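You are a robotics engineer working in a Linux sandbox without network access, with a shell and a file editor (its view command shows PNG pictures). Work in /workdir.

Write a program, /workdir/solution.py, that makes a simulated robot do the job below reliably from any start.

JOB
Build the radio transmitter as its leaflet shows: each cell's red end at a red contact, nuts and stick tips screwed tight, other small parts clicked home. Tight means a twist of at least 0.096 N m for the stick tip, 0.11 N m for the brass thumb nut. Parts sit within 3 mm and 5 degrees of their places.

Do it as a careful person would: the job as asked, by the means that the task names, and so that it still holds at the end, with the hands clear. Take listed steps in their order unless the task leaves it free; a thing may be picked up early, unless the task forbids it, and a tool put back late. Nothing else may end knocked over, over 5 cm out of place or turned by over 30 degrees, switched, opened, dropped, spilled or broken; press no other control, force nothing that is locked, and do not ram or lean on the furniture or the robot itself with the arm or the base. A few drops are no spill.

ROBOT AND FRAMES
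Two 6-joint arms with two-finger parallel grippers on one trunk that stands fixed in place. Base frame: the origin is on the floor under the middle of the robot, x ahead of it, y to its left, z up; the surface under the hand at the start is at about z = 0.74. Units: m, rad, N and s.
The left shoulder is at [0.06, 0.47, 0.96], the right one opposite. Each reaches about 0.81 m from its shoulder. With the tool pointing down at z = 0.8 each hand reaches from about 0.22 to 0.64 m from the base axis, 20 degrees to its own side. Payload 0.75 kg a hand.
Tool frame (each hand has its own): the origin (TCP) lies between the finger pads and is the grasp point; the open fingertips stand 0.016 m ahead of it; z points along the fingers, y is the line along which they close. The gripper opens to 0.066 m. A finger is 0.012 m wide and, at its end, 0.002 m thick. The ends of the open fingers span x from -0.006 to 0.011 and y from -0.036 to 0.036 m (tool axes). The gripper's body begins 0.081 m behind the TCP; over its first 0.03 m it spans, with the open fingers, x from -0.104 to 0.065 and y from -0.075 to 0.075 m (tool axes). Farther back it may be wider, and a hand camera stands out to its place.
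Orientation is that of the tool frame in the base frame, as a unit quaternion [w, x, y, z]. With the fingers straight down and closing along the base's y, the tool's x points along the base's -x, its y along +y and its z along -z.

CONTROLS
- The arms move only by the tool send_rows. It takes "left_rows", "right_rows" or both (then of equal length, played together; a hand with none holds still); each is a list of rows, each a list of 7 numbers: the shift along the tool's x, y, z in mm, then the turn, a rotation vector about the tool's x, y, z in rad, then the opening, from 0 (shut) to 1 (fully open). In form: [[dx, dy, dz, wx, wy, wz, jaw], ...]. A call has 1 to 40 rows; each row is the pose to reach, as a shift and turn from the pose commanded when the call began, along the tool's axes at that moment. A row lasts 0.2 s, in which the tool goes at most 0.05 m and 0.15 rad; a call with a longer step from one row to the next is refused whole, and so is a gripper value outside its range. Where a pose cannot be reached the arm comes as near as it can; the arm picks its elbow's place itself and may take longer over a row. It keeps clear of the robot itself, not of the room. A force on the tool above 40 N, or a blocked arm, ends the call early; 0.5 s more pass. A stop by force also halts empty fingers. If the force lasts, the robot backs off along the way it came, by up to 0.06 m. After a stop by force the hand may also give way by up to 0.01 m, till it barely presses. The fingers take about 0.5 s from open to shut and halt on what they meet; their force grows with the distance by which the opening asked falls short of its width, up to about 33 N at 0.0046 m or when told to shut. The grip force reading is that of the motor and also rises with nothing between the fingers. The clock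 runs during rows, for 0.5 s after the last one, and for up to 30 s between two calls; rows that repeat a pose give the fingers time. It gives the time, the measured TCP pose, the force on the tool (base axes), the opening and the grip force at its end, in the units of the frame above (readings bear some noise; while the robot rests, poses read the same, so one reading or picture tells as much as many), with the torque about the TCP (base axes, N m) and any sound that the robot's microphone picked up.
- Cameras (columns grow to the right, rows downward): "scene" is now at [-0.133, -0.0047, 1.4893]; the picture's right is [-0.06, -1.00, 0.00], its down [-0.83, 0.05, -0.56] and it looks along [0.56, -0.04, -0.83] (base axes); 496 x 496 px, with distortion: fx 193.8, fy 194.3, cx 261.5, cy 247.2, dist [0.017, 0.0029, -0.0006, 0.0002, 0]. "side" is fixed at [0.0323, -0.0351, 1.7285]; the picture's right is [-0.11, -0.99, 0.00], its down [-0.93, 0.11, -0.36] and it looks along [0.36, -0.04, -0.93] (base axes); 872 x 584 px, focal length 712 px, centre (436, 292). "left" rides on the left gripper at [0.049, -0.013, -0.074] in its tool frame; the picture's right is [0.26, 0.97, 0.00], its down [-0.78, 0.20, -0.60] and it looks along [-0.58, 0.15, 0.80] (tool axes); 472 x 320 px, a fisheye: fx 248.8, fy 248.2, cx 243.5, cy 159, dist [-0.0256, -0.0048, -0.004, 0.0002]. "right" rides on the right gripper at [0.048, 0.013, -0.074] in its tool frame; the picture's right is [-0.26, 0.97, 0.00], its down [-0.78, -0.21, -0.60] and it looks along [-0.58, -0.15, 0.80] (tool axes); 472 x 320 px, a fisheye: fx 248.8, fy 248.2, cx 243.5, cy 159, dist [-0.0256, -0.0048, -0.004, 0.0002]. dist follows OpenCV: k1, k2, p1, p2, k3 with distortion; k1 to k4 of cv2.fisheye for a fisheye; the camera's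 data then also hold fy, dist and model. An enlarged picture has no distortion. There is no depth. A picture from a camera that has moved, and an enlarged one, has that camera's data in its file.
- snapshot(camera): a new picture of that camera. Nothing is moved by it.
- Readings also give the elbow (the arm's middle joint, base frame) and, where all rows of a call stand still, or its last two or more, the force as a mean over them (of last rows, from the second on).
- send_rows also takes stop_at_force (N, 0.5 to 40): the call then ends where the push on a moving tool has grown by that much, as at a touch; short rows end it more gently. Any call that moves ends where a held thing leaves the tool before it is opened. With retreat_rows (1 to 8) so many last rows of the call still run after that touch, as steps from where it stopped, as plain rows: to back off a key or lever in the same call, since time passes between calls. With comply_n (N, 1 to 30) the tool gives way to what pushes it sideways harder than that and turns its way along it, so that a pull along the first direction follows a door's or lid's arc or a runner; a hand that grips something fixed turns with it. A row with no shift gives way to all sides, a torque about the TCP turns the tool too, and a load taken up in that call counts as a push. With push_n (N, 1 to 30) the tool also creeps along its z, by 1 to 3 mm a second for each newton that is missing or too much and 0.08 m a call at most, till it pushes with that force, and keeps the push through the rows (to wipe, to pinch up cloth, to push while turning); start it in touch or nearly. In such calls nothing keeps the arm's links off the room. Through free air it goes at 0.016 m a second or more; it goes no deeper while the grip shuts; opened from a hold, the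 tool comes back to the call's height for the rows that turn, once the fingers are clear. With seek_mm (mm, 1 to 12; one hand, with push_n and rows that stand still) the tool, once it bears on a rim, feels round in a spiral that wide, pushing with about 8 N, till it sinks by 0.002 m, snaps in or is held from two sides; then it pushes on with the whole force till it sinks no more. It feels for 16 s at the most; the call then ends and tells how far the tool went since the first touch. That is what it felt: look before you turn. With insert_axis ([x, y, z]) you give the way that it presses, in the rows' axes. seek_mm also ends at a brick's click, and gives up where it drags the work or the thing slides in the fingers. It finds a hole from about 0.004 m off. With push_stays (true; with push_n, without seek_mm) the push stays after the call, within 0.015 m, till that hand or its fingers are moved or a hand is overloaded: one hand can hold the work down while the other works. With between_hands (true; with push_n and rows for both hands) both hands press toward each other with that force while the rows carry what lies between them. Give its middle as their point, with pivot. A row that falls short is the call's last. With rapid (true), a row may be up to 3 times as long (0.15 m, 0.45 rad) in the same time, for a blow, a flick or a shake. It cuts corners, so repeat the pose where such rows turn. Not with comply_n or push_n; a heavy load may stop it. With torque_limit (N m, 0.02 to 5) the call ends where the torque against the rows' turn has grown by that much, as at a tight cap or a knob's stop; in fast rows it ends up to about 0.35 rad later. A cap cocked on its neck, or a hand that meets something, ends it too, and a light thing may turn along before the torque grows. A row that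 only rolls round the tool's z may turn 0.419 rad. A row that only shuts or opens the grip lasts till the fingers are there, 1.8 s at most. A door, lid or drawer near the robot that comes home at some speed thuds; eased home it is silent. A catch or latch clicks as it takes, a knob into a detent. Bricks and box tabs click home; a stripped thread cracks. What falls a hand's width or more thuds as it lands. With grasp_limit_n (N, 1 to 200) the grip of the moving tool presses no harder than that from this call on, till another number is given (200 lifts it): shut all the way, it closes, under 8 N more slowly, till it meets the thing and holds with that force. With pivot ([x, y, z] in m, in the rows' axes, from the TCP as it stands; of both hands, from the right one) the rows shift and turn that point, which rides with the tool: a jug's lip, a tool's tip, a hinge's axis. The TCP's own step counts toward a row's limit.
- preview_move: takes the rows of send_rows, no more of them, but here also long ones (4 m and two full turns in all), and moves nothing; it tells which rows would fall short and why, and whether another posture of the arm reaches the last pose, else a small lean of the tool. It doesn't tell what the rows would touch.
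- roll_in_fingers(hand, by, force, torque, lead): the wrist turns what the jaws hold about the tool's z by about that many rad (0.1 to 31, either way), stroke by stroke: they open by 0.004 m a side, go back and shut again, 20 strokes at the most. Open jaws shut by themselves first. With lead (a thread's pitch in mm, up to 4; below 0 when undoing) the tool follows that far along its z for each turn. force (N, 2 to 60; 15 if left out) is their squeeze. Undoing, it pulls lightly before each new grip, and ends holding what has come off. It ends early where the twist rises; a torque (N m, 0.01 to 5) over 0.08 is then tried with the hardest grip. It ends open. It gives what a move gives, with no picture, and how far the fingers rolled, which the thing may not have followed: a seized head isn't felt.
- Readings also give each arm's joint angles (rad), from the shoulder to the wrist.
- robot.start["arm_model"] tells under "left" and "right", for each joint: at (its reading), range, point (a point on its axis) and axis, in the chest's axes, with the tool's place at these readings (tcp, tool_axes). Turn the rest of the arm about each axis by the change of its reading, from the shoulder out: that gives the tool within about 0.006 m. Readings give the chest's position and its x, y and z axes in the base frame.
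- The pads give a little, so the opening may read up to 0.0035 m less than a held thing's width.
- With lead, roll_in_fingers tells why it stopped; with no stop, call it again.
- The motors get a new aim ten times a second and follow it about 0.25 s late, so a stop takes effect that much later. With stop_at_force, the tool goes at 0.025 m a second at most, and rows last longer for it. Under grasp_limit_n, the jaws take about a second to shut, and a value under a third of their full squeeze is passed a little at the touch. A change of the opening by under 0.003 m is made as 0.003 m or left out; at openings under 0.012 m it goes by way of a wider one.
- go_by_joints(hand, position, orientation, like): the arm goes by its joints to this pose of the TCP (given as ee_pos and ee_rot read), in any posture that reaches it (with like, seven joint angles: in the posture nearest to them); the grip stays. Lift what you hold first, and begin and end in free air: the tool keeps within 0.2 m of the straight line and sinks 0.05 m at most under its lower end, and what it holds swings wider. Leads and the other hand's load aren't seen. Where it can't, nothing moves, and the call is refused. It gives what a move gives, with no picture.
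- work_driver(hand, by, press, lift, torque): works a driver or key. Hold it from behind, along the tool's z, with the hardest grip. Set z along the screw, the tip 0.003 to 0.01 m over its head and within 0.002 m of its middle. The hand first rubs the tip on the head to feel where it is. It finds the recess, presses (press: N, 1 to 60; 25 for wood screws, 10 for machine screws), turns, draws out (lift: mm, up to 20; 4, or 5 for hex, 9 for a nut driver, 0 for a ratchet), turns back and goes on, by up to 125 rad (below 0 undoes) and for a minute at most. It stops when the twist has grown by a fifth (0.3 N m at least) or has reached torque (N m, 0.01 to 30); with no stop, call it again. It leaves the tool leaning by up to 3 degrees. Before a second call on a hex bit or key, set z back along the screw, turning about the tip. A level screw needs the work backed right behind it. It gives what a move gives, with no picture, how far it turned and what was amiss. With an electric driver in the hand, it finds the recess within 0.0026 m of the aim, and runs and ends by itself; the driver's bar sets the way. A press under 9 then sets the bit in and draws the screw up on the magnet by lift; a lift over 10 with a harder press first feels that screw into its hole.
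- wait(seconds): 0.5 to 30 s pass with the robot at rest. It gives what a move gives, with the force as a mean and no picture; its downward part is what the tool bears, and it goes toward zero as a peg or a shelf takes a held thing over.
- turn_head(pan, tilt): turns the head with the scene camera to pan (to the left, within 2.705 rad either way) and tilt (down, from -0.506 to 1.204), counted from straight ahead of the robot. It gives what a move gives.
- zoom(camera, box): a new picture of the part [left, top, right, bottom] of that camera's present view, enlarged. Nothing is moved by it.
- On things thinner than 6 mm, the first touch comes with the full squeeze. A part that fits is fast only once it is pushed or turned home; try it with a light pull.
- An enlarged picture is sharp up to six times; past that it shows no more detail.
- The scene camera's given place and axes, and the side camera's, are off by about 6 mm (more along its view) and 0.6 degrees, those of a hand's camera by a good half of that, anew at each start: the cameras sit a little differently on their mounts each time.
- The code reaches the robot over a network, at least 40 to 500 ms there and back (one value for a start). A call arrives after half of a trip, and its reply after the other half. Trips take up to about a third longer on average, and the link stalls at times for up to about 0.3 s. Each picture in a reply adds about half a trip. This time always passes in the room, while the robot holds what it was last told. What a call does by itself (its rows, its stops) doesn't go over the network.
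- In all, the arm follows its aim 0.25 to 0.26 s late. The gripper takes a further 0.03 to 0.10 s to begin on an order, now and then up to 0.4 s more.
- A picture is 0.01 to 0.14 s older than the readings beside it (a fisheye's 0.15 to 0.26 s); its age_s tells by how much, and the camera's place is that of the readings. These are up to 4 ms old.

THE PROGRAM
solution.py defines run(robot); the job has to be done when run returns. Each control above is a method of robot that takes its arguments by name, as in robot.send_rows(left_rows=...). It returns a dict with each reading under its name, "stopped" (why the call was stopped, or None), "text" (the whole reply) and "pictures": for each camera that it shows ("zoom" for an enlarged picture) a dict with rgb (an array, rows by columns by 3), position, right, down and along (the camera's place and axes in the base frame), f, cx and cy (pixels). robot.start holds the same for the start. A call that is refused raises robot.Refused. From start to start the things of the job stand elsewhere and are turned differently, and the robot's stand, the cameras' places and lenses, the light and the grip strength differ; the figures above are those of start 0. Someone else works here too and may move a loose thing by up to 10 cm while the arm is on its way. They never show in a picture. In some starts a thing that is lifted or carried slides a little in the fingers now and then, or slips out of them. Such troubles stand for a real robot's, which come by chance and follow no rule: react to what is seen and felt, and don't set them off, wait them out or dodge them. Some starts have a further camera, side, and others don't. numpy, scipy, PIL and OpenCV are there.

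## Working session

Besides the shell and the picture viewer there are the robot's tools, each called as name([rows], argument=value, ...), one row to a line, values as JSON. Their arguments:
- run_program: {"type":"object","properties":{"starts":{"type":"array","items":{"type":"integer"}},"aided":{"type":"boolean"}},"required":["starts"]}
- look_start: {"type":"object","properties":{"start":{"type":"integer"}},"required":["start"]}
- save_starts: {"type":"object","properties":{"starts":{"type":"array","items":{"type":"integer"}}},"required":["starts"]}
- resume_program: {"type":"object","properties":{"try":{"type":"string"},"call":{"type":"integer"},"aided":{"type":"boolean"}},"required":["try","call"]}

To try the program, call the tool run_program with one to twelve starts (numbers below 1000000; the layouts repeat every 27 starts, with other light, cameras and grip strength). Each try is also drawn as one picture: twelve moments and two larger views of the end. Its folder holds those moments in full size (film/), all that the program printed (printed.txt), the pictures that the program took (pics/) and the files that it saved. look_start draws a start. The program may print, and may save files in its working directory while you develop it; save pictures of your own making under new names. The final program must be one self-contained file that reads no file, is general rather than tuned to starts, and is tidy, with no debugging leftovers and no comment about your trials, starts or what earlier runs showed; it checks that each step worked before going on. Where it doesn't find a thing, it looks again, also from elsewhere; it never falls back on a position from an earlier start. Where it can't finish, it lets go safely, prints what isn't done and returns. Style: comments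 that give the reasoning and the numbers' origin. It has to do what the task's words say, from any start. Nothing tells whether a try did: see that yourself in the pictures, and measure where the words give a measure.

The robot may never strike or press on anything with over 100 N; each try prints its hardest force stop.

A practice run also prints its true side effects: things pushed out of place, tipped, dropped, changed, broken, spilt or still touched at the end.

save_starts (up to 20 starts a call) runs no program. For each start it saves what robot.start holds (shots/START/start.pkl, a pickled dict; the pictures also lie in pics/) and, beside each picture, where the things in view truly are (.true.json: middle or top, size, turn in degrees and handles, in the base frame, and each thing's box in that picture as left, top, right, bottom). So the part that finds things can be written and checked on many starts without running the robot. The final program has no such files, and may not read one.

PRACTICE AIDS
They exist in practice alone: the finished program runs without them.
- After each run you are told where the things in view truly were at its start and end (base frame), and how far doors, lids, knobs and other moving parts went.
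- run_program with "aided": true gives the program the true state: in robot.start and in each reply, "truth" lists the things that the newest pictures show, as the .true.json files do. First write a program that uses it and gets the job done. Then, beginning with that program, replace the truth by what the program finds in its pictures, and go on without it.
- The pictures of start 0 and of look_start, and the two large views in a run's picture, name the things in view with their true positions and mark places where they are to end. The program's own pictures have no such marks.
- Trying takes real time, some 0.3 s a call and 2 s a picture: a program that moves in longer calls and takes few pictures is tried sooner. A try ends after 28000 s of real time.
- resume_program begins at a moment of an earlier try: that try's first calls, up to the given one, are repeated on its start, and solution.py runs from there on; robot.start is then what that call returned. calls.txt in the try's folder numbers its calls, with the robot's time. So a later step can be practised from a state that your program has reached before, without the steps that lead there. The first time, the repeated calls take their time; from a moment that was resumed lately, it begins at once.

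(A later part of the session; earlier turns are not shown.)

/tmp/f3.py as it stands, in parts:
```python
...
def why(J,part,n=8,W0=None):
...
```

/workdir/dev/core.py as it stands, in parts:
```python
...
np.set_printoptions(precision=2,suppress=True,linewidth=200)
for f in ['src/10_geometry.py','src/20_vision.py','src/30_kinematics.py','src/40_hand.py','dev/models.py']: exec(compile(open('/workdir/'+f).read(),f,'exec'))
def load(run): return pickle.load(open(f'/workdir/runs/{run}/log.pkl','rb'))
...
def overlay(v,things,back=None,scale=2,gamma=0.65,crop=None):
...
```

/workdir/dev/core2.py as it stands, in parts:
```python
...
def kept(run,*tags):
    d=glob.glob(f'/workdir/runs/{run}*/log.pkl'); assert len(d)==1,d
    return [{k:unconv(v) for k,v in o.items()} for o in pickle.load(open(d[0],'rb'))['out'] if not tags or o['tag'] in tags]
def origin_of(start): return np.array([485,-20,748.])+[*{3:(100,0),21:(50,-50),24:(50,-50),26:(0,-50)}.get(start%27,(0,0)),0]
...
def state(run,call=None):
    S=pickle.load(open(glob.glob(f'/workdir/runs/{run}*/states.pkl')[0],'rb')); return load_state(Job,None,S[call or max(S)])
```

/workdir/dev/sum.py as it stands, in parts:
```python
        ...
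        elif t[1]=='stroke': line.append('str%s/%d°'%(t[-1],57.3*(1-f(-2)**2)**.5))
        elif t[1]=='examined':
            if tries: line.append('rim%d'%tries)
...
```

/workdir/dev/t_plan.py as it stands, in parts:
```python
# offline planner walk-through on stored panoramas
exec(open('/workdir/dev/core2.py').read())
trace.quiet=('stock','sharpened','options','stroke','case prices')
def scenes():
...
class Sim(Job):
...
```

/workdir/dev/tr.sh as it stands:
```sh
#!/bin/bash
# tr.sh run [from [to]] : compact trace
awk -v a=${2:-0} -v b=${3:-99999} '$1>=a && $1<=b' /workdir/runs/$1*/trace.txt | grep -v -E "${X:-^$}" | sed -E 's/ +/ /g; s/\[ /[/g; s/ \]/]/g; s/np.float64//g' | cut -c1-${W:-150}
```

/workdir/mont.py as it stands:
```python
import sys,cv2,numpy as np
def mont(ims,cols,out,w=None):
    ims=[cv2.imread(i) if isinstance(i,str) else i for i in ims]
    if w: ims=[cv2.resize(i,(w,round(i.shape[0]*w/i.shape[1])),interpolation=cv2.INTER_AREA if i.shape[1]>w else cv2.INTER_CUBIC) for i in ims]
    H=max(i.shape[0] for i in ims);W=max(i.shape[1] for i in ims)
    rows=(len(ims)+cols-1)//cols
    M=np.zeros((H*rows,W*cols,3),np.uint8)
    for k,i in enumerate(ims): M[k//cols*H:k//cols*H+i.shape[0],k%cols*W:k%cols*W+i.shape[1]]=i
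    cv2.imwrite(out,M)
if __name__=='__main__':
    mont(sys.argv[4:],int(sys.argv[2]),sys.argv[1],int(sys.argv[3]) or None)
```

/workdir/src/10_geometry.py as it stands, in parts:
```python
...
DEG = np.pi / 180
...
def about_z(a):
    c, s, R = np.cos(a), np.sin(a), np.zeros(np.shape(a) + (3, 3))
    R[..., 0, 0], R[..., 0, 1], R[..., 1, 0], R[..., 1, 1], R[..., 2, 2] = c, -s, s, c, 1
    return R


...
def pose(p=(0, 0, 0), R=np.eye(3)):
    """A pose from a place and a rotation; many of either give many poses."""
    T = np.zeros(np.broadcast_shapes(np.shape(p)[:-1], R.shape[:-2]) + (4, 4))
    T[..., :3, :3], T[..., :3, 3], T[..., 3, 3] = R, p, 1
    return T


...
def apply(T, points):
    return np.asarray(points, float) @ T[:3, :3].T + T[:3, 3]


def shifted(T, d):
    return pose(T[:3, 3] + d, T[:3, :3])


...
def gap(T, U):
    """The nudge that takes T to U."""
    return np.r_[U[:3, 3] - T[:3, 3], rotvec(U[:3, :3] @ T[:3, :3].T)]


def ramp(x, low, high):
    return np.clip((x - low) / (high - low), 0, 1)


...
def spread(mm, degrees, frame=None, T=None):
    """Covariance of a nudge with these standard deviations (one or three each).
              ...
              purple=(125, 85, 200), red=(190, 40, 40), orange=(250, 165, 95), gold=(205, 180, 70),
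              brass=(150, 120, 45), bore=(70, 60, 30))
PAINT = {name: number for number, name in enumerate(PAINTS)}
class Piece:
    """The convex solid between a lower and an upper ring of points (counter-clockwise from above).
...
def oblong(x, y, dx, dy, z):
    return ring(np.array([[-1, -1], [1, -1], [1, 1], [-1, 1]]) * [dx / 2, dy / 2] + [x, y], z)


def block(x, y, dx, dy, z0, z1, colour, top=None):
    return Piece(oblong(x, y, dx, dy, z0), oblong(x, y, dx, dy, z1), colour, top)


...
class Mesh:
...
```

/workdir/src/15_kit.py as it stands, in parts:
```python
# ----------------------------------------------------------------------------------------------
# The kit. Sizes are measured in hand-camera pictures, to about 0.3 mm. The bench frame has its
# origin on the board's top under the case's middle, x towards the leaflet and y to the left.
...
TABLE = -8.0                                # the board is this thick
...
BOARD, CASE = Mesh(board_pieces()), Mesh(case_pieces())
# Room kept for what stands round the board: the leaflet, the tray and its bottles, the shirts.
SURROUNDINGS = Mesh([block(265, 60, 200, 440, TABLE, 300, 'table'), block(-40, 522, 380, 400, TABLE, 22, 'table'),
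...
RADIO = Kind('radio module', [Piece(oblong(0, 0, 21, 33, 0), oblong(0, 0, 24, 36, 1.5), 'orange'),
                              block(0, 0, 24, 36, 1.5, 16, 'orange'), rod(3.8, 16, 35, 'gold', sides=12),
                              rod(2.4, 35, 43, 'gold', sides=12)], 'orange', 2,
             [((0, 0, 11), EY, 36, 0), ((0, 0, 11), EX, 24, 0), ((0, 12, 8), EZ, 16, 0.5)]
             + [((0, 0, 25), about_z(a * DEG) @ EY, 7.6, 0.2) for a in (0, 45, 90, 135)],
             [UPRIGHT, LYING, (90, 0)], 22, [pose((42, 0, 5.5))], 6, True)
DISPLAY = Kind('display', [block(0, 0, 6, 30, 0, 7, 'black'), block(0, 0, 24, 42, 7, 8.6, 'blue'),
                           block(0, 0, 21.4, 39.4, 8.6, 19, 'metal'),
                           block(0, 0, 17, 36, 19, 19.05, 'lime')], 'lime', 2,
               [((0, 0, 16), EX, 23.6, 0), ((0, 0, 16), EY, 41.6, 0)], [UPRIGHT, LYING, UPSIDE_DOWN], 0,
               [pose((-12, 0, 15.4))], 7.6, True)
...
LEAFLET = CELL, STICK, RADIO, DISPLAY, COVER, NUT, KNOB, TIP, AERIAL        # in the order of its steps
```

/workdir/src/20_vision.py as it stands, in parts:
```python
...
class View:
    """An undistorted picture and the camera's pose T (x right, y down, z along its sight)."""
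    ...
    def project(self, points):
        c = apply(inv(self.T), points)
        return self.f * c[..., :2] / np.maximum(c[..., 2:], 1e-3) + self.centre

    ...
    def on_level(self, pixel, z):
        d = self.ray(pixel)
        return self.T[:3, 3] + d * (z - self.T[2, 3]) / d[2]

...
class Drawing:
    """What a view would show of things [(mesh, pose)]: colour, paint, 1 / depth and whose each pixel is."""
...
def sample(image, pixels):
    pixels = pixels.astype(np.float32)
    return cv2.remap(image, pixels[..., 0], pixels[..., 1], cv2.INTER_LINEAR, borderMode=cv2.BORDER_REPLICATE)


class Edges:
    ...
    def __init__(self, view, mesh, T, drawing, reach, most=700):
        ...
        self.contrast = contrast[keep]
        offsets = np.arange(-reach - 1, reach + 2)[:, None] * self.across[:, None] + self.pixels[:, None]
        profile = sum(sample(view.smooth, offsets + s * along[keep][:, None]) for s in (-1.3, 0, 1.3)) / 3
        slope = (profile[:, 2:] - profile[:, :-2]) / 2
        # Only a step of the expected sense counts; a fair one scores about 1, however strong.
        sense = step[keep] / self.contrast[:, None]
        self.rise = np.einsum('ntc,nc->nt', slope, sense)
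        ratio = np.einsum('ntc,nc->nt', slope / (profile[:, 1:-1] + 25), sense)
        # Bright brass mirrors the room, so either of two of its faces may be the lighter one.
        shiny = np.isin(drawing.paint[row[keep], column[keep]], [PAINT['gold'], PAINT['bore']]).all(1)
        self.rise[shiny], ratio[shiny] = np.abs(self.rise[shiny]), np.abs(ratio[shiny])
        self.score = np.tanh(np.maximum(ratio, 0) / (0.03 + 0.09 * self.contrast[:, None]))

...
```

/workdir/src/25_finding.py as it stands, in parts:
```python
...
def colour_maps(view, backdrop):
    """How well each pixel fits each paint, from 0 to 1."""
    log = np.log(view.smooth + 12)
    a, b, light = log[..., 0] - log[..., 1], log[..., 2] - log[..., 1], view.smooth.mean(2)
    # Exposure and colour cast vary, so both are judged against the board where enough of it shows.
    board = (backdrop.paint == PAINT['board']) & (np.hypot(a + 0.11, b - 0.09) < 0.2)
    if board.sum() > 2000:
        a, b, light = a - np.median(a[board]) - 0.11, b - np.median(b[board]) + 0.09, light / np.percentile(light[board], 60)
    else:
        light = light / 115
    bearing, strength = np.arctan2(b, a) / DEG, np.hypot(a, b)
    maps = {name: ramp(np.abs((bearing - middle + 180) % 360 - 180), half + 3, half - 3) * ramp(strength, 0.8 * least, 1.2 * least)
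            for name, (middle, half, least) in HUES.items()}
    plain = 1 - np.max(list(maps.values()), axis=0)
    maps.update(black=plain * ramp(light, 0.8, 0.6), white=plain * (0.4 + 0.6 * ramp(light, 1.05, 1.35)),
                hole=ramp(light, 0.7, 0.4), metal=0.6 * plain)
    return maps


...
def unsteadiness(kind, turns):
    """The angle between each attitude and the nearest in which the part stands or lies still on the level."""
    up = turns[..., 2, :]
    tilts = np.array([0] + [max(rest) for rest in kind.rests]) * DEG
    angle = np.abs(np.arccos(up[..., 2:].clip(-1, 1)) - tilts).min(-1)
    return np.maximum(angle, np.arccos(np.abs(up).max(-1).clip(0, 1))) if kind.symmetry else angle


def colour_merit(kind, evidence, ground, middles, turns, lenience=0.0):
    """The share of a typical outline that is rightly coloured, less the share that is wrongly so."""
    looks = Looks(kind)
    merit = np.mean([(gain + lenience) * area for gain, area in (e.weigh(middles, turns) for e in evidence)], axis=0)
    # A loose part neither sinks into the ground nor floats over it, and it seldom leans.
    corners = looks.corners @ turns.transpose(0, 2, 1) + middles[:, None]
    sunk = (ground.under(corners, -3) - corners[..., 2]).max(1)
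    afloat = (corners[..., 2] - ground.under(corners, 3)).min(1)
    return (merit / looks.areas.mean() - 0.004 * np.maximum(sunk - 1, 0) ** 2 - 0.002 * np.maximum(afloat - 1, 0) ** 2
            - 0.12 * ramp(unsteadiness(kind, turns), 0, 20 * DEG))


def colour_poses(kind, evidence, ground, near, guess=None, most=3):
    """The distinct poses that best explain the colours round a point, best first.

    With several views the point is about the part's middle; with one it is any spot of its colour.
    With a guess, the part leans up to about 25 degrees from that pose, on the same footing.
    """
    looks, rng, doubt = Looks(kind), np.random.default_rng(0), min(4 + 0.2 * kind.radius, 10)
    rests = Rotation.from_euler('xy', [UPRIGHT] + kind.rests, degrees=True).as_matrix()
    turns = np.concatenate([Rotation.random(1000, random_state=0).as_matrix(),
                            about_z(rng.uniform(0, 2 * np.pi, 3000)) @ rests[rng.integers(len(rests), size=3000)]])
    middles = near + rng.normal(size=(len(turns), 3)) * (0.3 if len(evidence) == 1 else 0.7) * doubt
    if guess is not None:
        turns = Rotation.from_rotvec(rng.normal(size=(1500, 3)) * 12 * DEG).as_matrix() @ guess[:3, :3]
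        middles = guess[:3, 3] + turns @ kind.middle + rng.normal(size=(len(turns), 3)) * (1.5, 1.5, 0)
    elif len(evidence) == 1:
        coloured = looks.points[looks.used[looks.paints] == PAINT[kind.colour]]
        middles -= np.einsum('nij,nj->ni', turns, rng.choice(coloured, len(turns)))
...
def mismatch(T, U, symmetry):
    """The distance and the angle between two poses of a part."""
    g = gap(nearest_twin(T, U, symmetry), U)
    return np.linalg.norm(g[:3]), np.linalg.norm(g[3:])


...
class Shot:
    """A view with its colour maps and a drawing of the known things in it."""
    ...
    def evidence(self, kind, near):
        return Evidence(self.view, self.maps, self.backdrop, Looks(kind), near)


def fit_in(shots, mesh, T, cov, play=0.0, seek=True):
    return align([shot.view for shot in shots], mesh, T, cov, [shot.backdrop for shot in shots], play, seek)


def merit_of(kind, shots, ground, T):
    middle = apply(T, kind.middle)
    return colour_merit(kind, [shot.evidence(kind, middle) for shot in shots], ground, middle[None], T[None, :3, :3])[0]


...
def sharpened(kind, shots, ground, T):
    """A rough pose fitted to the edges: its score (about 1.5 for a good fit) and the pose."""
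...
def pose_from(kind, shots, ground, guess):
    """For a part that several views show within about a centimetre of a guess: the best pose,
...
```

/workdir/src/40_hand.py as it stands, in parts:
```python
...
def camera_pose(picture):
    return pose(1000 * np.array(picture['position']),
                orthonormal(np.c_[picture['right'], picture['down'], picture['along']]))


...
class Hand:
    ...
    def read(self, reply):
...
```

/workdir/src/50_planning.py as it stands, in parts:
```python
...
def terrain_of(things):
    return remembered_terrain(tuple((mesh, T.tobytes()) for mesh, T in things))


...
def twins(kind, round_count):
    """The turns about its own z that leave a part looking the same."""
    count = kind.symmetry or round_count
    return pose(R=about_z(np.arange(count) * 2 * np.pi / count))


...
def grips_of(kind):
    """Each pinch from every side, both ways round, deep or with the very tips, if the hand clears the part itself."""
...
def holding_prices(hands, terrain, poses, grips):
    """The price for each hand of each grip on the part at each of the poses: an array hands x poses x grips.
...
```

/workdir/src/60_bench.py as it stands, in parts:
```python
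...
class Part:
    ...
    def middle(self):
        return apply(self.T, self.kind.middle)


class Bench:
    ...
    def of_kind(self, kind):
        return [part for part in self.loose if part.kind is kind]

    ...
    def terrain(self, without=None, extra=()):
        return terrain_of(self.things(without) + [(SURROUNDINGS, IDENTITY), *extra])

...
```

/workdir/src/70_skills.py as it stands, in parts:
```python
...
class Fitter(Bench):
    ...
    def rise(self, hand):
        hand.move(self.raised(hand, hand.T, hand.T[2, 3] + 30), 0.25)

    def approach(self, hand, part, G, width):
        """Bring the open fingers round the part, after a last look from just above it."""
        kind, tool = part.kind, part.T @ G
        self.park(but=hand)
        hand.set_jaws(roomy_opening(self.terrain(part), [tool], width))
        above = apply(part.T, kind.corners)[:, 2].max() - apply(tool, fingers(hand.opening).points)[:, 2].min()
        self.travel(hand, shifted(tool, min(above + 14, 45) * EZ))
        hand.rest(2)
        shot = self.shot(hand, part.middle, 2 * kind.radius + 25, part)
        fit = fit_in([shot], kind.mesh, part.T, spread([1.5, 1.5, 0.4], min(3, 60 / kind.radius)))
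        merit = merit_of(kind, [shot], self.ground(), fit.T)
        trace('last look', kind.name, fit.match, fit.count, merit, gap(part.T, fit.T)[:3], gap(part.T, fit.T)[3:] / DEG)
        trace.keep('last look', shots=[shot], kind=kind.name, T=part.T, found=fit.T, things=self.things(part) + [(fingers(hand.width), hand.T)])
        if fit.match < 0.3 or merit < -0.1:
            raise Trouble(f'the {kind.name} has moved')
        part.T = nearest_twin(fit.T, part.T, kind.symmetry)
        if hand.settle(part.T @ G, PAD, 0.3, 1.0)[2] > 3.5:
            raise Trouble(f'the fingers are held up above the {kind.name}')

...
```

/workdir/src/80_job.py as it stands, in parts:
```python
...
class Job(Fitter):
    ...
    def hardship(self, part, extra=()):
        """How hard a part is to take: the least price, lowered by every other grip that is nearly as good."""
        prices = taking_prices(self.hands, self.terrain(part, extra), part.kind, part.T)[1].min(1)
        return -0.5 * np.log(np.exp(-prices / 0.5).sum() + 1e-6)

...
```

View /tmp/m.png

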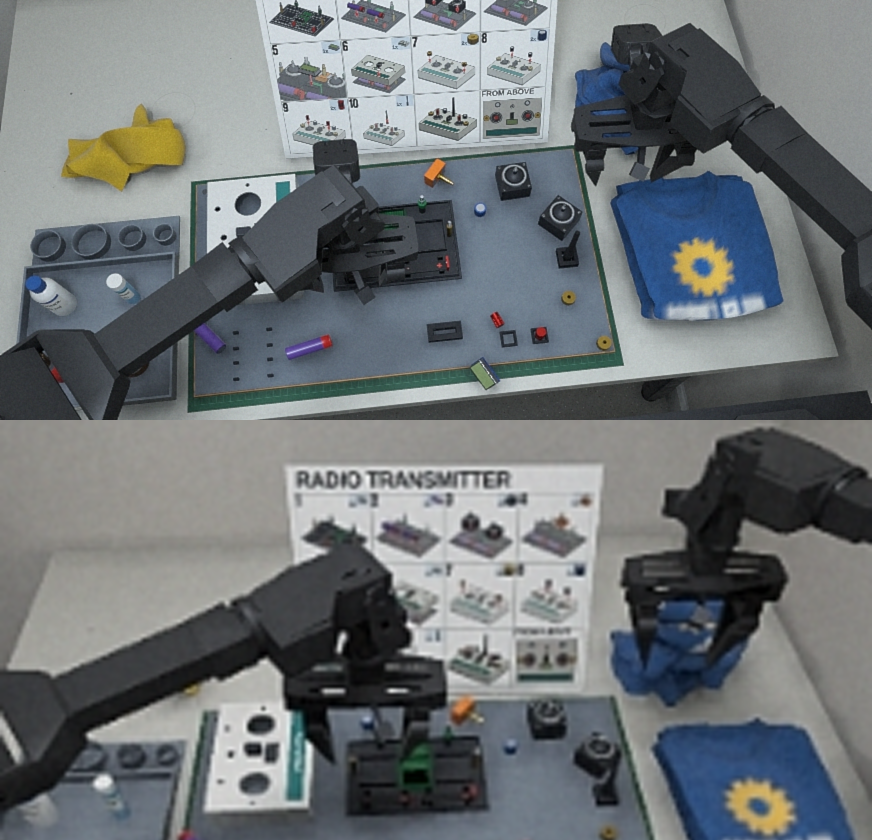

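```bash
cd /workdir && cat > /tmp/f5.py <<'E'
exec(open('/workdir/dev/core2.py').read())
import json
def cam(s,n):
    st=pickle.load(open(f'/workdir/shots/{s}/start.pkl','rb'))['pictures'][n]
    rgb=st['rgb']
    if 'dist' in st: rgb=cv2.undistort(rgb,np.array([[st['f'],0,st['cx']],[0,st['fy'],st['cy']],[0,0,1]]),np.array(st['dist']))
    return View(rgb,st['f'],st['cx'],st['cy'],shifted(camera_pose(st),-origin_of(s)))
a,b=cam(0,'side'),cam(0,'scene'); k=240/872
for px in ((285,157),(548,140)): print(a.on_level(px,-8))
f=lambda x,y:(140+x*k,130+(y-420)*k)
print(b.on_level(f(586,693),-8))
for z in (150,200,230,260,300):
    p,q=b.on_level(f(286,465),z),b.on_level(f(604,464),z); print(z,p,q,np.linalg.norm(p-q))
# bottom edge of the leaflet in all layouts: top-down warp of the side picture
ims=[]
for s in range(27):
    v=cam(s,'side'); X,Y=np.meshgrid(np.arange(260,100,-2.),np.arange(420,-420,-2.),indexing='ij')
    im=sample(v.rgb,v.project(np.dstack([X,Y,X*0-8]))).copy(); im[(260-165)//2,::3]=(255,0,0); cv2.putText(im,str(s),(2,15),0,0.5,(255,0,0),1); ims.append(im[...,::-1])
cv2.imwrite('/tmp/m.png',np.vstack([np.hstack(ims[i:i+3]) for i in range(0,27,3)]))
E
python3 /tmp/f5.py
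```

```text
[185.55 156.51  -8.  ]
[ 169.36 -268.66   -8.  ]
[ 144.67 -250.43   -8.  ]
150 [518.7  189.88 150.  ] [ 489.61 -313.94  150.  ] 504.6597277081193
200 [422.58 175.11 200.  ] [ 395.95 -286.1   200.  ] 461.98598107289865
230 [364.91 166.26 230.  ] [ 339.76 -269.4   230.  ] 436.3817330917663
260 [307.24 157.4  260.  ] [ 283.56 -252.69  260.  ] 410.7774851106339
300 [230.34 145.59 300.  ] [ 208.63 -230.42  300.  ] 376.6384878024574
```

View /tmp/m.png

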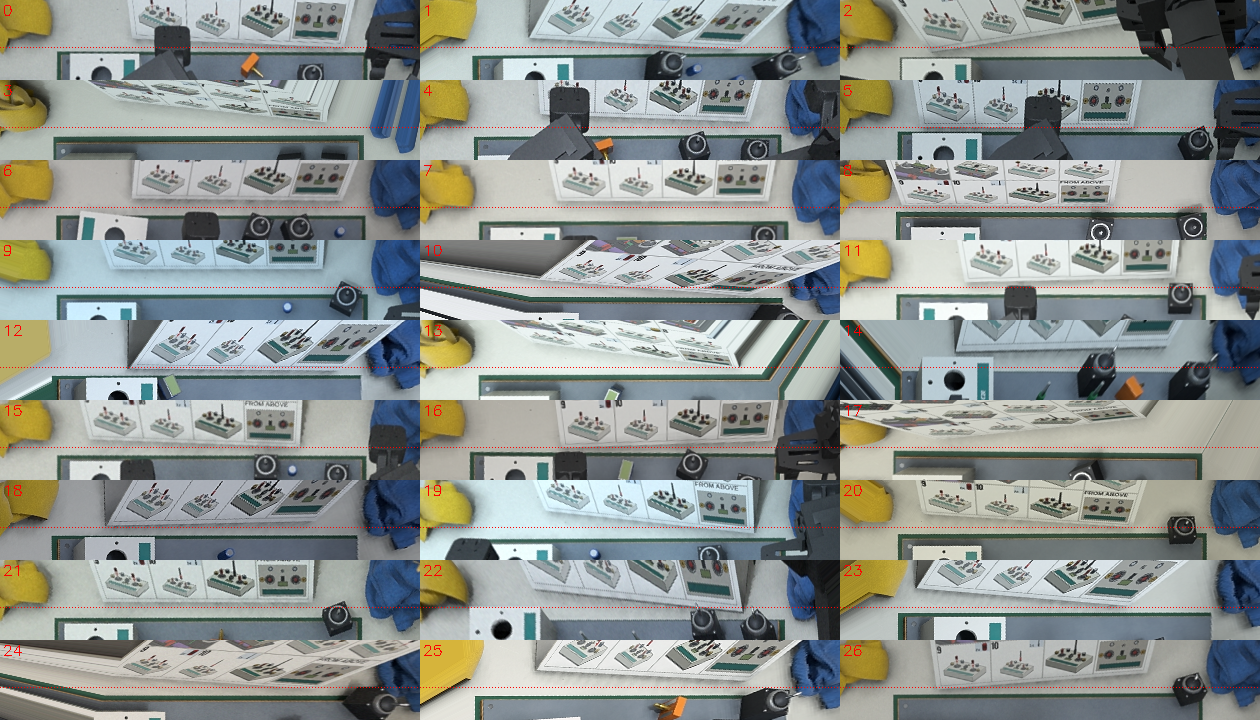

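```bash
cd /workdir && kill -- -$(cat /tmp/bash_jobs.1000/fc8d8d1a0c94/pid); cat /tmp/bash_jobs.1000/fc8d8d1a0c94/stdout | tail -n +8; python3 - <<'E'
p='src/15_kit.py'; s=open(p).read()
old=s[s.index("# Room kept for what stands"):s.index("PITCH = ")]
new='''# Room kept for what stands round the board: the leaflet, which leans back by 33 degrees, the tray
# and its bottles, the shirts and the rag.
SURROUNDINGS = Mesh([Piece(oblong(280, -10, 240, 620, TABLE), oblong(360, -10, 80, 620, 250), 'table'),
                     block(-40, 522, 380, 400, TABLE, 22, 'table'), block(-40, 560, 380, 400, TABLE, 100, 'table'),
                     block(-50, -535, 260, 400, TABLE, 35, 'table'), block(220, -520, 280, 400, TABLE, 45, 'table')])
'''
open(p,'w').write(s.replace(old,new))
E
cat > /tmp/f4.py <<'E'
__name__='x'; exec(open('/tmp/f3.py').read()); exec(open('/workdir/dev/t_plan.py').read().split('\n',2)[2])
J=state('038_start112',443); p=J.of_kind(RADIO)[0]; print(J.hardship(p)); why(J,p,3)
D=scenes()
for lay in sorted(D):
    J=Sim(lay,D[lay]); print(lay,len(J.loose),[(p.kind.name,p.middle.round().tolist(),p.T[:3,2].round(1).tolist(),round(float(h),1)) for p in J.loose if (h:=J.hardship(p))>1])
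E
python3 /tmp/f4.py
```

```text
1.8309907
  0.0 left 16.0 584 38 0.0 [ 7. 23.  4.] [-0.6  0.8  1. ]
  3.8 left 16.0 583 38 0.0 [-4. 25.  6.] [-0.6  0.8  1. ]
  5.4 left 16.0 595 30 -0.0 [ 2. 26.  7.] [-0.4  1.  -2.3]
0 14 [('trim knob', [99.0, 66.0, 7.0], [-0.0, -0.0, 1.0], 1.0)]
1 14 []
2 14 []
3 14 []
4 14 [('radio module', [101.0, 46.0, 12.0], [-1.0, -0.3, -0.0], 2.0)]
5 14 []
12 14 [('cell', [-194.0, 160.0, 2.0], [-0.6, 0.8, -0.0], 6.9)]
17 14 []
21 14 [('radio module', [96.0, -28.0, 12.0], [1.0, -0.1, -0.0], 6.9)]
25 14 []
26 14 [('stick unit', [150.0, -275.0, 28.0], [0.2, 0.0, 1.0], 6.9)]
```

```bash
cd /workdir && sed -i "s/block(220, -520, 280, 400, TABLE, 45, 'table')/block(220, -530, 280, 400, TABLE, 45, 'table')/" src/15_kit.py && cat > /tmp/f4.py <<'E'
__name__='x'; exec(open('/workdir/dev/t_plan.py').read())
for lay,case in ((0,(0,0,0)),(26,(0,0,0)),(21,(0,0,0)),(21,(-25,0,0)),(3,(0,0,0)),(3,(-30,0,0)),(3,(-45,0,0))):
    J=Sim(lay,[],pose((*case[:2],0),about_z(case[2]*DEG))); txt=''
    for kind in LEAFLET:
        txt+=' '+kind.name.split()[-1][:3]
        for seat in kind.seats:
            g=grips_of(kind); poses=J.case@seat@twins(kind,36); P=holding_prices(J.hands,J.terrain(),poses,g); h,a,b=np.unravel_index(P.argmin(),P.shape)
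            txt+=' %s%.1f/%d°'%('LR'[h],P.min(),np.degrees(np.arccos(-(poses[a]@g.G[b])[2,2])))
            J.fitted.append(Part(kind,seat))
    print(lay,case,txt)
E
python3 /tmp/f4.py
```

```text
0 (0, 0, 0)  cel L0.4/7° R0.3/7° uni L0.4/37° R0.4/37° mod R0.4/29° dis R0.1/22° cov R0.2/29° nut L0.3/7° R0.0/7° kno L0.3/29° R0.2/22° tip L0.2/22° R0.1/14° aer R0.2/29°
26 (0, 0, 0)  cel R0.3/7° R0.2/0° uni L0.5/37° R0.4/37° mod R0.3/22° dis R0.1/22° cov R0.0/14° nut L0.3/22° R0.0/0° kno R0.3/29° R0.1/22° tip R0.2/22° R0.0/0° aer R0.1/22°
21 (0, 0, 0)  cel R0.6/22° R0.3/7° uni L1.6/45° R0.4/37° mod R0.4/29° dis R0.1/22° cov R0.3/35° nut L0.5/29° R0.0/7° kno R0.9/37° R0.2/22° tip R0.3/29° R0.1/14° aer R0.2/29°
21 (-25, 0, 0)  cel R0.6/14° R0.2/0° uni L0.9/45° R0.4/37° mod R0.3/22° dis R0.1/22° cov R0.1/25° nut L0.4/29° R0.0/7° kno R0.4/29° R0.1/22° tip R0.3/29° R0.1/7° aer R0.1/22°
3 (0, 0, 0)  cel L1.2/31° R0.8/24° uni Linf/0° R1.5/45° mod Linf/0° dis Linf/0° cov R1.8/50° nut L0.6/29° R0.4/29° kno L1.8/52° R1.0/45° tip L0.6/37° R0.4/29° aer R1.3/45°
3 (-30, 0, 0)  cel L0.8/24° R0.6/22° uni L1.2/45° R0.6/37° mod R1.6/37° dis R1.6/37° cov R1.2/45° nut L0.4/29° R0.3/22° kno L0.9/45° R0.5/37° tip L0.4/29° R0.3/29° aer R0.8/37°
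3 (-45, 0, 0)  cel L0.8/22° R0.6/22° uni L0.8/45° R0.4/37° mod R1.2/29° dis R0.8/29° cov R0.9/45° nut L0.3/22° R0.3/14° kno L0.7/45° R0.3/29° tip L0.3/29° R0.2/22° aer R0.6/37°
```

```bash
cd /workdir && X='sink|settled|push' W=150 dev/tr.sh 038_start113 544 716 | head -40; cat > /tmp/f6.py <<'E'
exec(open('/workdir/dev/core2.py').read())
ims=[]
for run in ('038_start113','038_start108'):
    K=[k for k in kept(run,'measure','last look','in hand','examined') if k['kind']=='display']
    for k in K[:3]+K[-5:]:
        v=k['shots'][-1]; ims.append(np.ascontiguousarray(v.rgb[...,::-1])); cv2.putText(ims[-1],'%d %s'%(k['call'],k['tag']),(5,25),0,0.8,(255,255,0),2)
mont([cv2.resize(i,(400,400)) for i in ims],4,'/tmp/m.png',300)
E
python3 /tmp/f6.py
```

```text
 544 overview case 0.76 [0.44 -0.26 0.01 0. 0. -0.]
 544 == state display 494s
 544 options [(0.4, [-192, -19, 9], 0, 0)]
 551 measure display 2 1.04 1.04 [-191.98 -19.19 8.93] [0.03 0. 1.]
 555 measure display 3 1.04 1.04 [-191.99 -19.27 8.96] [-0.01 0. 1.]
 555 grip 0.34 right [-192.02 -11.82 24.28] [0. -0.38 -0.92] 23.60
 560 last look display 0.45 370 -0.44 [-0.4 -0.02 -0.55] [-0.13 2.06 0.02]
 560 !! TROUBLE Trouble the display has moved @ approach:74 < take:89 < carry:109 < fit_one:172
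 568 overview case 0.76 [0.46 -0.27 0. -0. 0. -0.]
 568 == state display 513s
 568 options [(0.4, [-192, -19, 9], 0, 0)]
 576 measure display 2 1.05 1.05 [-192.03 -19.07 9.17] [-0.01 0.01 1.]
 579 measure display 3 1.09 1.09 [-191.67 -19.09 9.51] [0. 0.01 1.]
 579 grip 0.53 right [-191.53 -11.56 24.8] [-0.01 -0.39 -0.92] 23.60
 585 last look display 0.36 378 -0.65 [-0.29 -0.43 -0.26] [-1.46 -0.15 0.19]
 585 !! TROUBLE Trouble the display has moved @ approach:74 < take:89 < carry:109 < fit_one:172
 593 overview case 0.76 [0.45 -0.24 0. -0. 0. -0.]
 593 == state display 531s
 593 options [(0.4, [-192, -19, 10], 0, 0)]
 600 measure display 2 1.12 1.12 [-191.48 -19.23 8.87] [-0.02 0. 1.]
 600 grip 0.53 right [-191.74 -12.94 25.06] [0.02 -0.26 -0.96] 23.60
 604 last look display 0.53 465 -0.15 [1.01 -0.63 0.16] [-1.72 -3.39 -0.12]
 604 !! TROUBLE Trouble the display has moved @ approach:74 < take:89 < carry:109 < fit_one:172
 612 overview case 0.77 [0.44 -0.26 0. 0. 0. -0.]
 612 == state display 543s
 612 options [(0.4, [-191, -19, 9], 0, 0)]
 619 measure display 2 1.03 1.03 [-192.03 -19.25 8.77] [-0. -0. 1.]
 622 measure display 3 1.08 1.08 [-192.02 -19.21 9.06] [-0.01 -0. 1.]
 622 grip 0.39 right [-192.03 -11.77 24.39] [0. -0.38 -0.92] 23.60
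 627 last look display 0.45 370 -0.46 [-0.47 -0.09 -0.71] [-0.29 1.75 -0.13]
 627 !! TROUBLE Trouble the display has moved @ approach:74 < take:89 < carry:109 < fit_one:172
 635 overview case 0.76 [0.46 -0.27 0.01 0. 0. -0.]
 635 == state display 559s
 635 options [(0.3, [-192, -19, 9], 0, 0)]
 643 measure display 2 1.08 1.08 [-191.43 -19.41 9.17] [0.02 -0. 1.]
 647 measure display 3 1.13 1.13 [-191.71 -19.52 8.76] [0. 0. 1.]
 647 grip 0.46 right [-191.56 -13.22 24.95] [-0.01 -0.26 -0.96] 23.60
 653 last look display 0.51 463 -0.04 [1.3 -0.13 0.13] [-1.55 -4.18 0.15]
 658 gripped 23.00 23.60 31.20
 661 in hand display 0.45 0.43 457 [-0.18 0.06 -0.97 -0.12 -0.23 -0.26]
```

View /tmp/m.png

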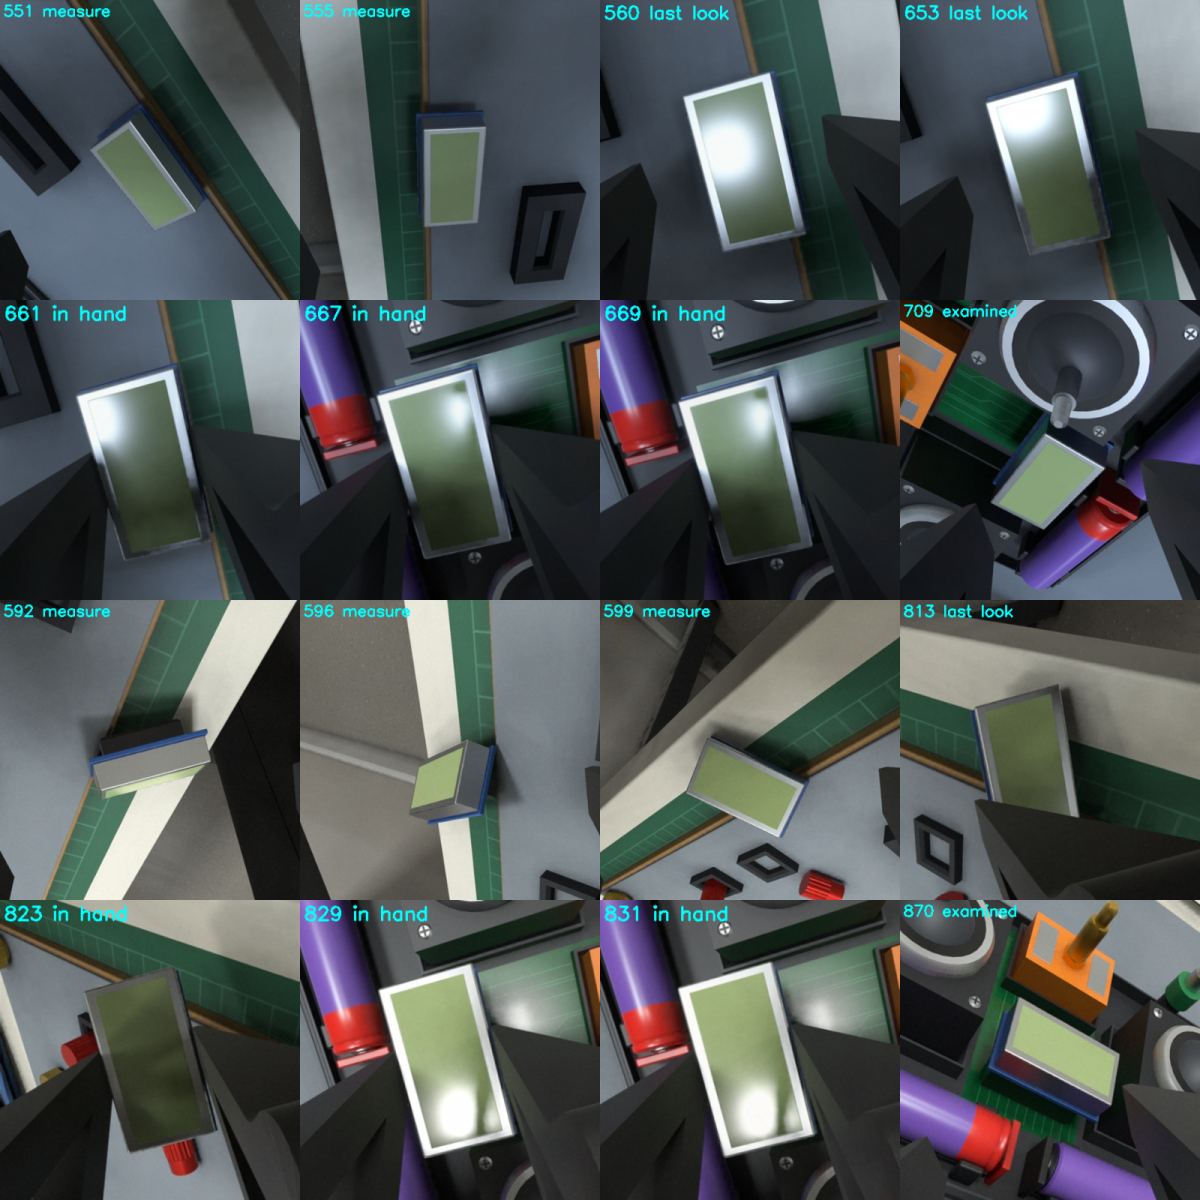

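```bash
cd /workdir && python3 - <<'E'
p='src/10_geometry.py'; s=open(p).read()
s=s.replace("brass=(150, 120, 45), bore=(70, 60, 30))","brass=(150, 120, 45), bore=(70, 60, 30), chrome=(250, 250, 255))")
open(p,'w').write(s)
p='src/15_kit.py'; s=open(p).read()
s=s.replace("block(0, 0, 21.4, 39.4, 8.6, 19, 'metal')","block(0, 0, 21.4, 39.4, 8.6, 19, 'chrome')")
open(p,'w').write(s)
p='src/20_vision.py'; s=open(p).read()
old=s[s.index("        # Bright brass mirrors the room"):s.index("        self.score = np.tanh")]
new='''        # Bright metal mirrors the room, so either side of its edges may be the lighter one.
        paints = drawing.paint[row[keep], column[keep]]
        shiny = np.isin(paints, [PAINT['gold'], PAINT['bore']]).all(1) | (paints == PAINT['chrome']).any(1)
        self.rise[shiny] = np.linalg.norm(slope[shiny], axis=2)
        ratio[shiny] = np.linalg.norm(slope[shiny] / (profile[shiny, 1:-1] + 25), axis=2)
        self.contrast[shiny] = np.minimum(self.contrast[shiny], 0.6)
'''
s=s.replace(old,new); open(p,'w').write(s)
p='src/25_finding.py'; s=open(p).read()
s=s.replace("""hole=ramp(light, 0.7, 0.4), metal=0.6 * plain)
""","""hole=ramp(light, 0.7, 0.4), metal=0.6 * plain, chrome=0.3 + 0.3 * plain)
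    # A lamp's glare on the display's glass speaks neither for it nor against it.
    maps['lime'] = np.maximum(maps['lime'], 0.5 * ramp(view.smooth.min(2), 190, 220))
""")
open(p,'w').write(s)
E
grep -h "last look" runs/038*/trace.txt | awk '{k=$4; if($5!~/^[0-9]/){k=$5; m=$6; r=$8} else {m=$5; r=$7}; a[k]=a[k]" "m"/"r} END{for(k in a) print k,a[k]}'
cat > /tmp/f6.py <<'E'
exec(open('/workdir/dev/core2.py').read())
for run in ('038_start113','038_start108'):
    S=pickle.load(open(glob.glob(f'/workdir/runs/{run}*/states.pkl')[0],'rb'))
    for k in kept(run,'measure','last look','in hand','examined'):
        if k['kind']!='display': continue
        shots=[Shot(v,Drawing(v,k['things'])) for v in k['shots']]; g=terrain_of(k['things'][:2])
        if k['tag']=='measure':
            T,s,l=pose_from(DISPLAY,shots,g,k['T']); print(k['call'],'measure',len(shots),'%.2f %.2f'%(s,l),apply(T,DISPLAY.middle).round(1),T[:3,2].round(2))
        else:
            f=fit_in(shots,DISPLAY.mesh,k['T'],spread([1.5,1.5,0.8],2.5)); print(k['call'],k['tag'],'%.2f %.2f'%(f.match,merit_of(DISPLAY,shots,g,f.T)),(gap(k['found'],f.T)/np.repeat([1,DEG],3)).round(1))
E
python3 /tmp/f6.py
```

```text
display  0.65/0.31 0.45/-0.44 0.36/-0.65 0.53/-0.15 0.45/-0.46 0.51/-0.04
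nut  0.73/0.91 0.52/-0.29 0.47/-0.18 0.43/-0.08 0.68/0.74 0.66/0.37 0.77/0.97 0.65/0.55 0.53/0.31 0.77/0.89 0.80/0.95 0.81/0.89
cell  0.93/0.88 0.85/1.00 0.64/0.55 0.83/0.92 0.78/0.64 0.65/0.85 0.73/0.86 0.00/-0.97 0.76/0.96 0.74/0.91 0.87/0.92 0.48/0.86 0.78/0.86
tip  0.80/0.74 0.73/0.92 0.91/0.81 0.73/0.82 0.91/0.80 0.75/0.78 0.79/0.88 0.67/0.36 0.91/0.81 0.71/0.63
module  0.95/0.71 0.84/0.26 0.78/0.30
aerial  0.68/0.36
knob  0.79/0.64 0.85/0.61 0.76/0.47 0.79/0.25 0.81/0.59 0.74/0.76
unit  0.70/0.58 0.75/0.68 0.74/0.72 0.76/0.66 0.76/0.28 0.56/0.46 0.76/0.79 0.70/0.46 0.67/0.51 0.70/0.63 0.52/0.28
cover  0.96/0.49 0.98/0.55
551 measure 2 1.30 1.30 [-192.   -19.3    9.5] [0.01 0.   1.  ]
555 measure 3 1.38 1.38 [-191.9  -19.1    9.5] [0.01 0.   1.  ]
560 last look 0.84 -0.22 [ 0.4  0.3 -0.   0.9 -1.2 -0. ]
576 measure 2 1.43 1.43 [-192.1  -19.1    9.2] [0. 0. 1.]
579 measure 3 1.38 1.38 [-191.9  -19.     9.3] [ 0.01 -0.    1.  ]
585 last look 0.92 -0.44 [-0.1  0.7 -0.8  2.7  0.3 -0.1]
600 measure 2 1.40 1.40 [-191.4  -19.6    9.3] [-0.02  0.    1.  ]
604 last look 0.69 -0.03 [ 0.   0.3  0.3  1.9 -0.3  0. ]
619 measure 2 1.26 1.26 [-191.1  -19.3    9.6] [0.01 0.   1.  ]
622 measure 3 1.28 1.28 [-191.2  -19.5    9.4] [-0. -0.  1.]
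627 last look 0.84 -0.48 [ 0.4  0.3 -0.   0.9 -1.3 -0. ]
643 measure 2 1.23 1.23 [-191.2  -19.9    8.6] [-0.03  0.02  1.  ]
647 measure 3 1.28 1.28 [-191.2  -19.6    8.9] [-0.03  0.01  1.  ]
653 last look 0.69 0.07 [ 0.1  0.2  0.1  1.4 -0.6  0.2]
661 in hand 0.90 -1.62 [ 0.1  0.1 -0.2  1.  -0.6  0. ]
667 in hand 0.81 -0.34 [-1.3 -1.9  0.1 -0.6  4.2 -0.1]
669 in hand 0.78 -0.32 [-0.2  0.1 -0.1  0.2  0.8  0.3]
709 examined 0.80 0.38 [-0.2  0.3 -0.2  0.5  0.1  0.3]
592 measure 2 0.68 0.25 [-211.3 -112.4    4.4] [-0.51  0.76  0.39]
596 measure 3 0.35 0.35 [-216.6 -104.1    6.3] [-0.25  0.03  0.97]
599 measure 4 0.39 0.18 [-215.9 -104.2    6.7] [-0.25  0.02  0.97]
660 measure 2 0.16 0.04 [-237.4 -145.2    8.6] [ 0.81 -0.   -0.58]
797 measure 2 0.59 0.06 [-211.  -114.5    3.8] [-0.52  0.82  0.23]
803 measure 3 0.41 0.31 [-214.7 -103.6    7.5] [-0.31  0.13  0.94]
808 measure 4 0.85 0.56 [-212.4 -110.4    5.6] [-0.5   0.57  0.65]
813 last look 0.94 0.24 [-0.6  0.4  0.6 -0.2  0.8 -0.8]
823 in hand 0.88 -1.57 [-0.4  0.3  0.9 -1.2 -1.2 -0.8]
829 in hand 0.91 -0.17 [-0.5  0.1  0.1  0.   1.8 -0.3]
831 in hand 0.91 -0.09 [-0.5 -0.1  0.  -0.4  1.6 -0.1]
870 examined 0.75 0.17 [-0.2 -0.2  0.4  0.6  0.3  0.2]
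```

```bash
cd /workdir && cat > /tmp/f6.py <<'E'
exec(open('/workdir/dev/core2.py').read())
K=[k for k in kept('038_start108','measure') if k['kind']=='display']; TT=K[-1]['found']; ims=[]
for k in K:
    if k['call'] not in(599,808): continue
    shots=[Shot(v,Drawing(v,k['things'])) for v in k['shots']]; g=terrain_of(k['things'][:2])
    for n in (2,3,4):
        near=apply(k['T'],DISPLAY.middle)
        P=colour_poses(DISPLAY,[s.evidence(DISPLAY,near) for s in shots[:n]],g,near)
        print(k['call'],n,'guess',near.round(),'true %.2f'%merit_of(DISPLAY,shots[:n],g,TT),'%.2f'%sharpened(DISPLAY,shots[:n],g,TT)[0],[('%.2f'%merit_of(DISPLAY,shots[:n],g,T),round(mismatch(T,TT,2)[0]),round(mismatch(T,TT,2)[1]/DEG)) for T in P])
    for s in shots:
        ims.append(overlay(s.view,[(DISPLAY.mesh,TT)],scale=1)); ims.append(np.dstack([s.maps['blue'],s.maps['lime'],s.maps['black']]).clip(0,1).__mul__(255).astype(np.uint8))
mont([cv2.resize(i,(300,300)) for i in ims],4,'/tmp/m.png',250)
E
python3 /tmp/f6.py
```

```text
599 2 guess [-217. -105.    2.] true 0.24 0.89 [('0.17', 10, 34), ('0.13', 16, 49)]
599 3 guess [-217. -105.    2.] true 0.25 0.93 [('0.09', 17, 50)]
599 4 guess [-217. -105.    2.] true 0.27 1.06 [('0.11', 17, 49), ('0.10', 12, 44)]
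808 2 guess [-218. -105.    3.] true 0.36 1.02 [('0.22', 13, 41), ('0.12', 15, 43)]
808 3 guess [-218. -105.    3.] true 0.26 0.85 [('0.11', 15, 45), ('0.09', 15, 48)]
808 4 guess [-218. -105.    3.] true 0.25 0.87 [('0.14', 6, 19), ('0.11', 3, 15), ('0.11', 16, 45)]
```

View /tmp/m.png

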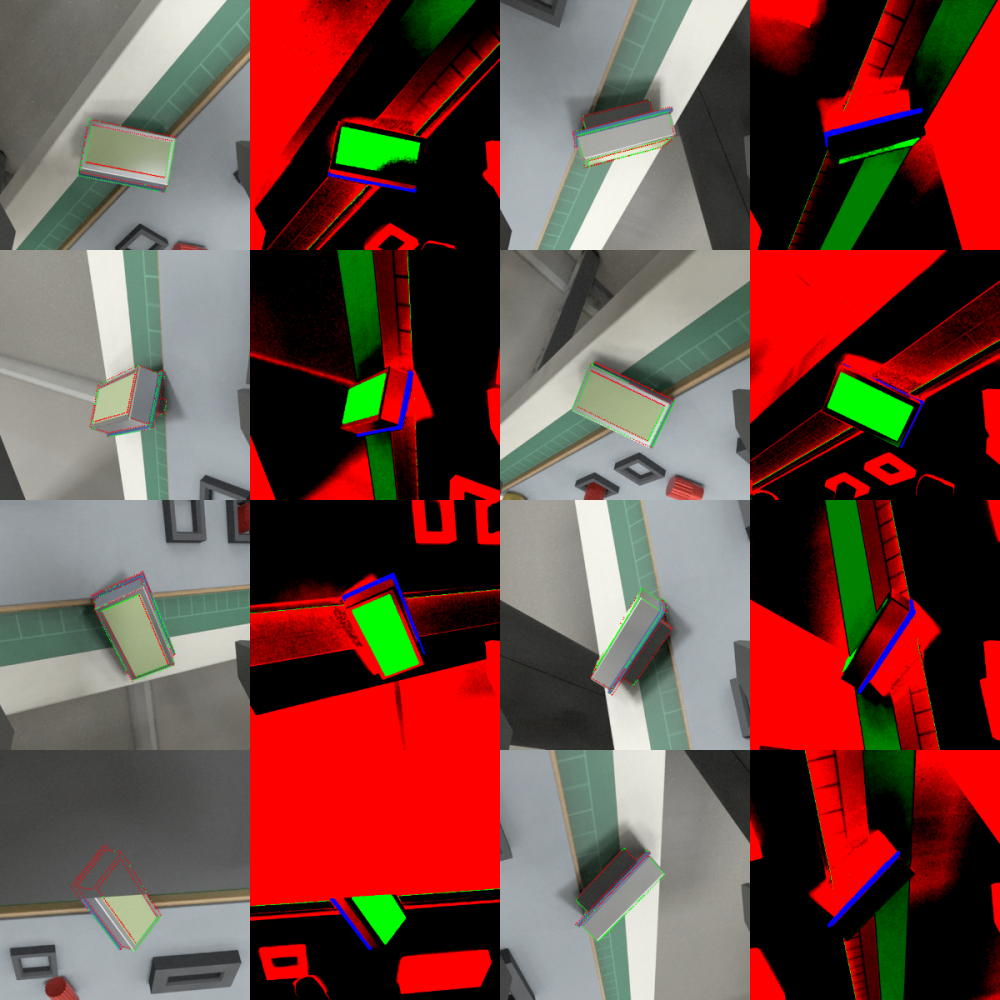

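```bash
cd /workdir && python3 - <<'E'
p='src/25_finding.py'; s=open(p).read()
s=s.replace("""    # A loose part neither sinks into the ground nor floats over it, and it seldom leans.
""","""    # A loose part neither sinks into the ground nor floats over it. It seldom leans, which helps a single view.
""")
s=s.replace("- 0.12 * ramp(unsteadiness(kind, turns), 0, 20 * DEG))","- 0.12 / len(evidence) ** 2 * ramp(unsteadiness(kind, turns), 0, 20 * DEG))")
s=s.replace("Rotation.random(1000, random_state=0)","Rotation.random(1000 if len(evidence) == 1 else 4000, random_state=0)")
open(p,'w').write(s)
E
sed -i '/for s in shots:/,$d' /tmp/f6.py; time python3 /tmp/f6.py
```

```text
599 2 guess [-217. -105.    2.] true 0.33 0.98 [('0.29', 5, 15), ('0.14', 17, 50)]
599 3 guess [-217. -105.    2.] true 0.36 1.03 [('0.35', 2, 5), ('0.16', 5, 21), ('0.11', 18, 53)]
599 4 guess [-217. -105.    2.] true 0.38 1.17 [('0.28', 2, 11), ('0.15', 10, 34)]
808 2 guess [-218. -105.    3.] true 0.45 1.11 [('0.47', 3, 8), ('0.23', 22, 66), ('0.23', 15, 41)]
808 3 guess [-218. -105.    3.] true 0.36 0.96 [('0.32', 3, 12), ('0.11', 13, 42)]
808 4 guess [-218. -105.    3.] true 0.36 0.98 [('0.35', 2, 5), ('0.20', 9, 29)]
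real	0m8.359s
user	0m10.967s
sys	0m0.504s
```

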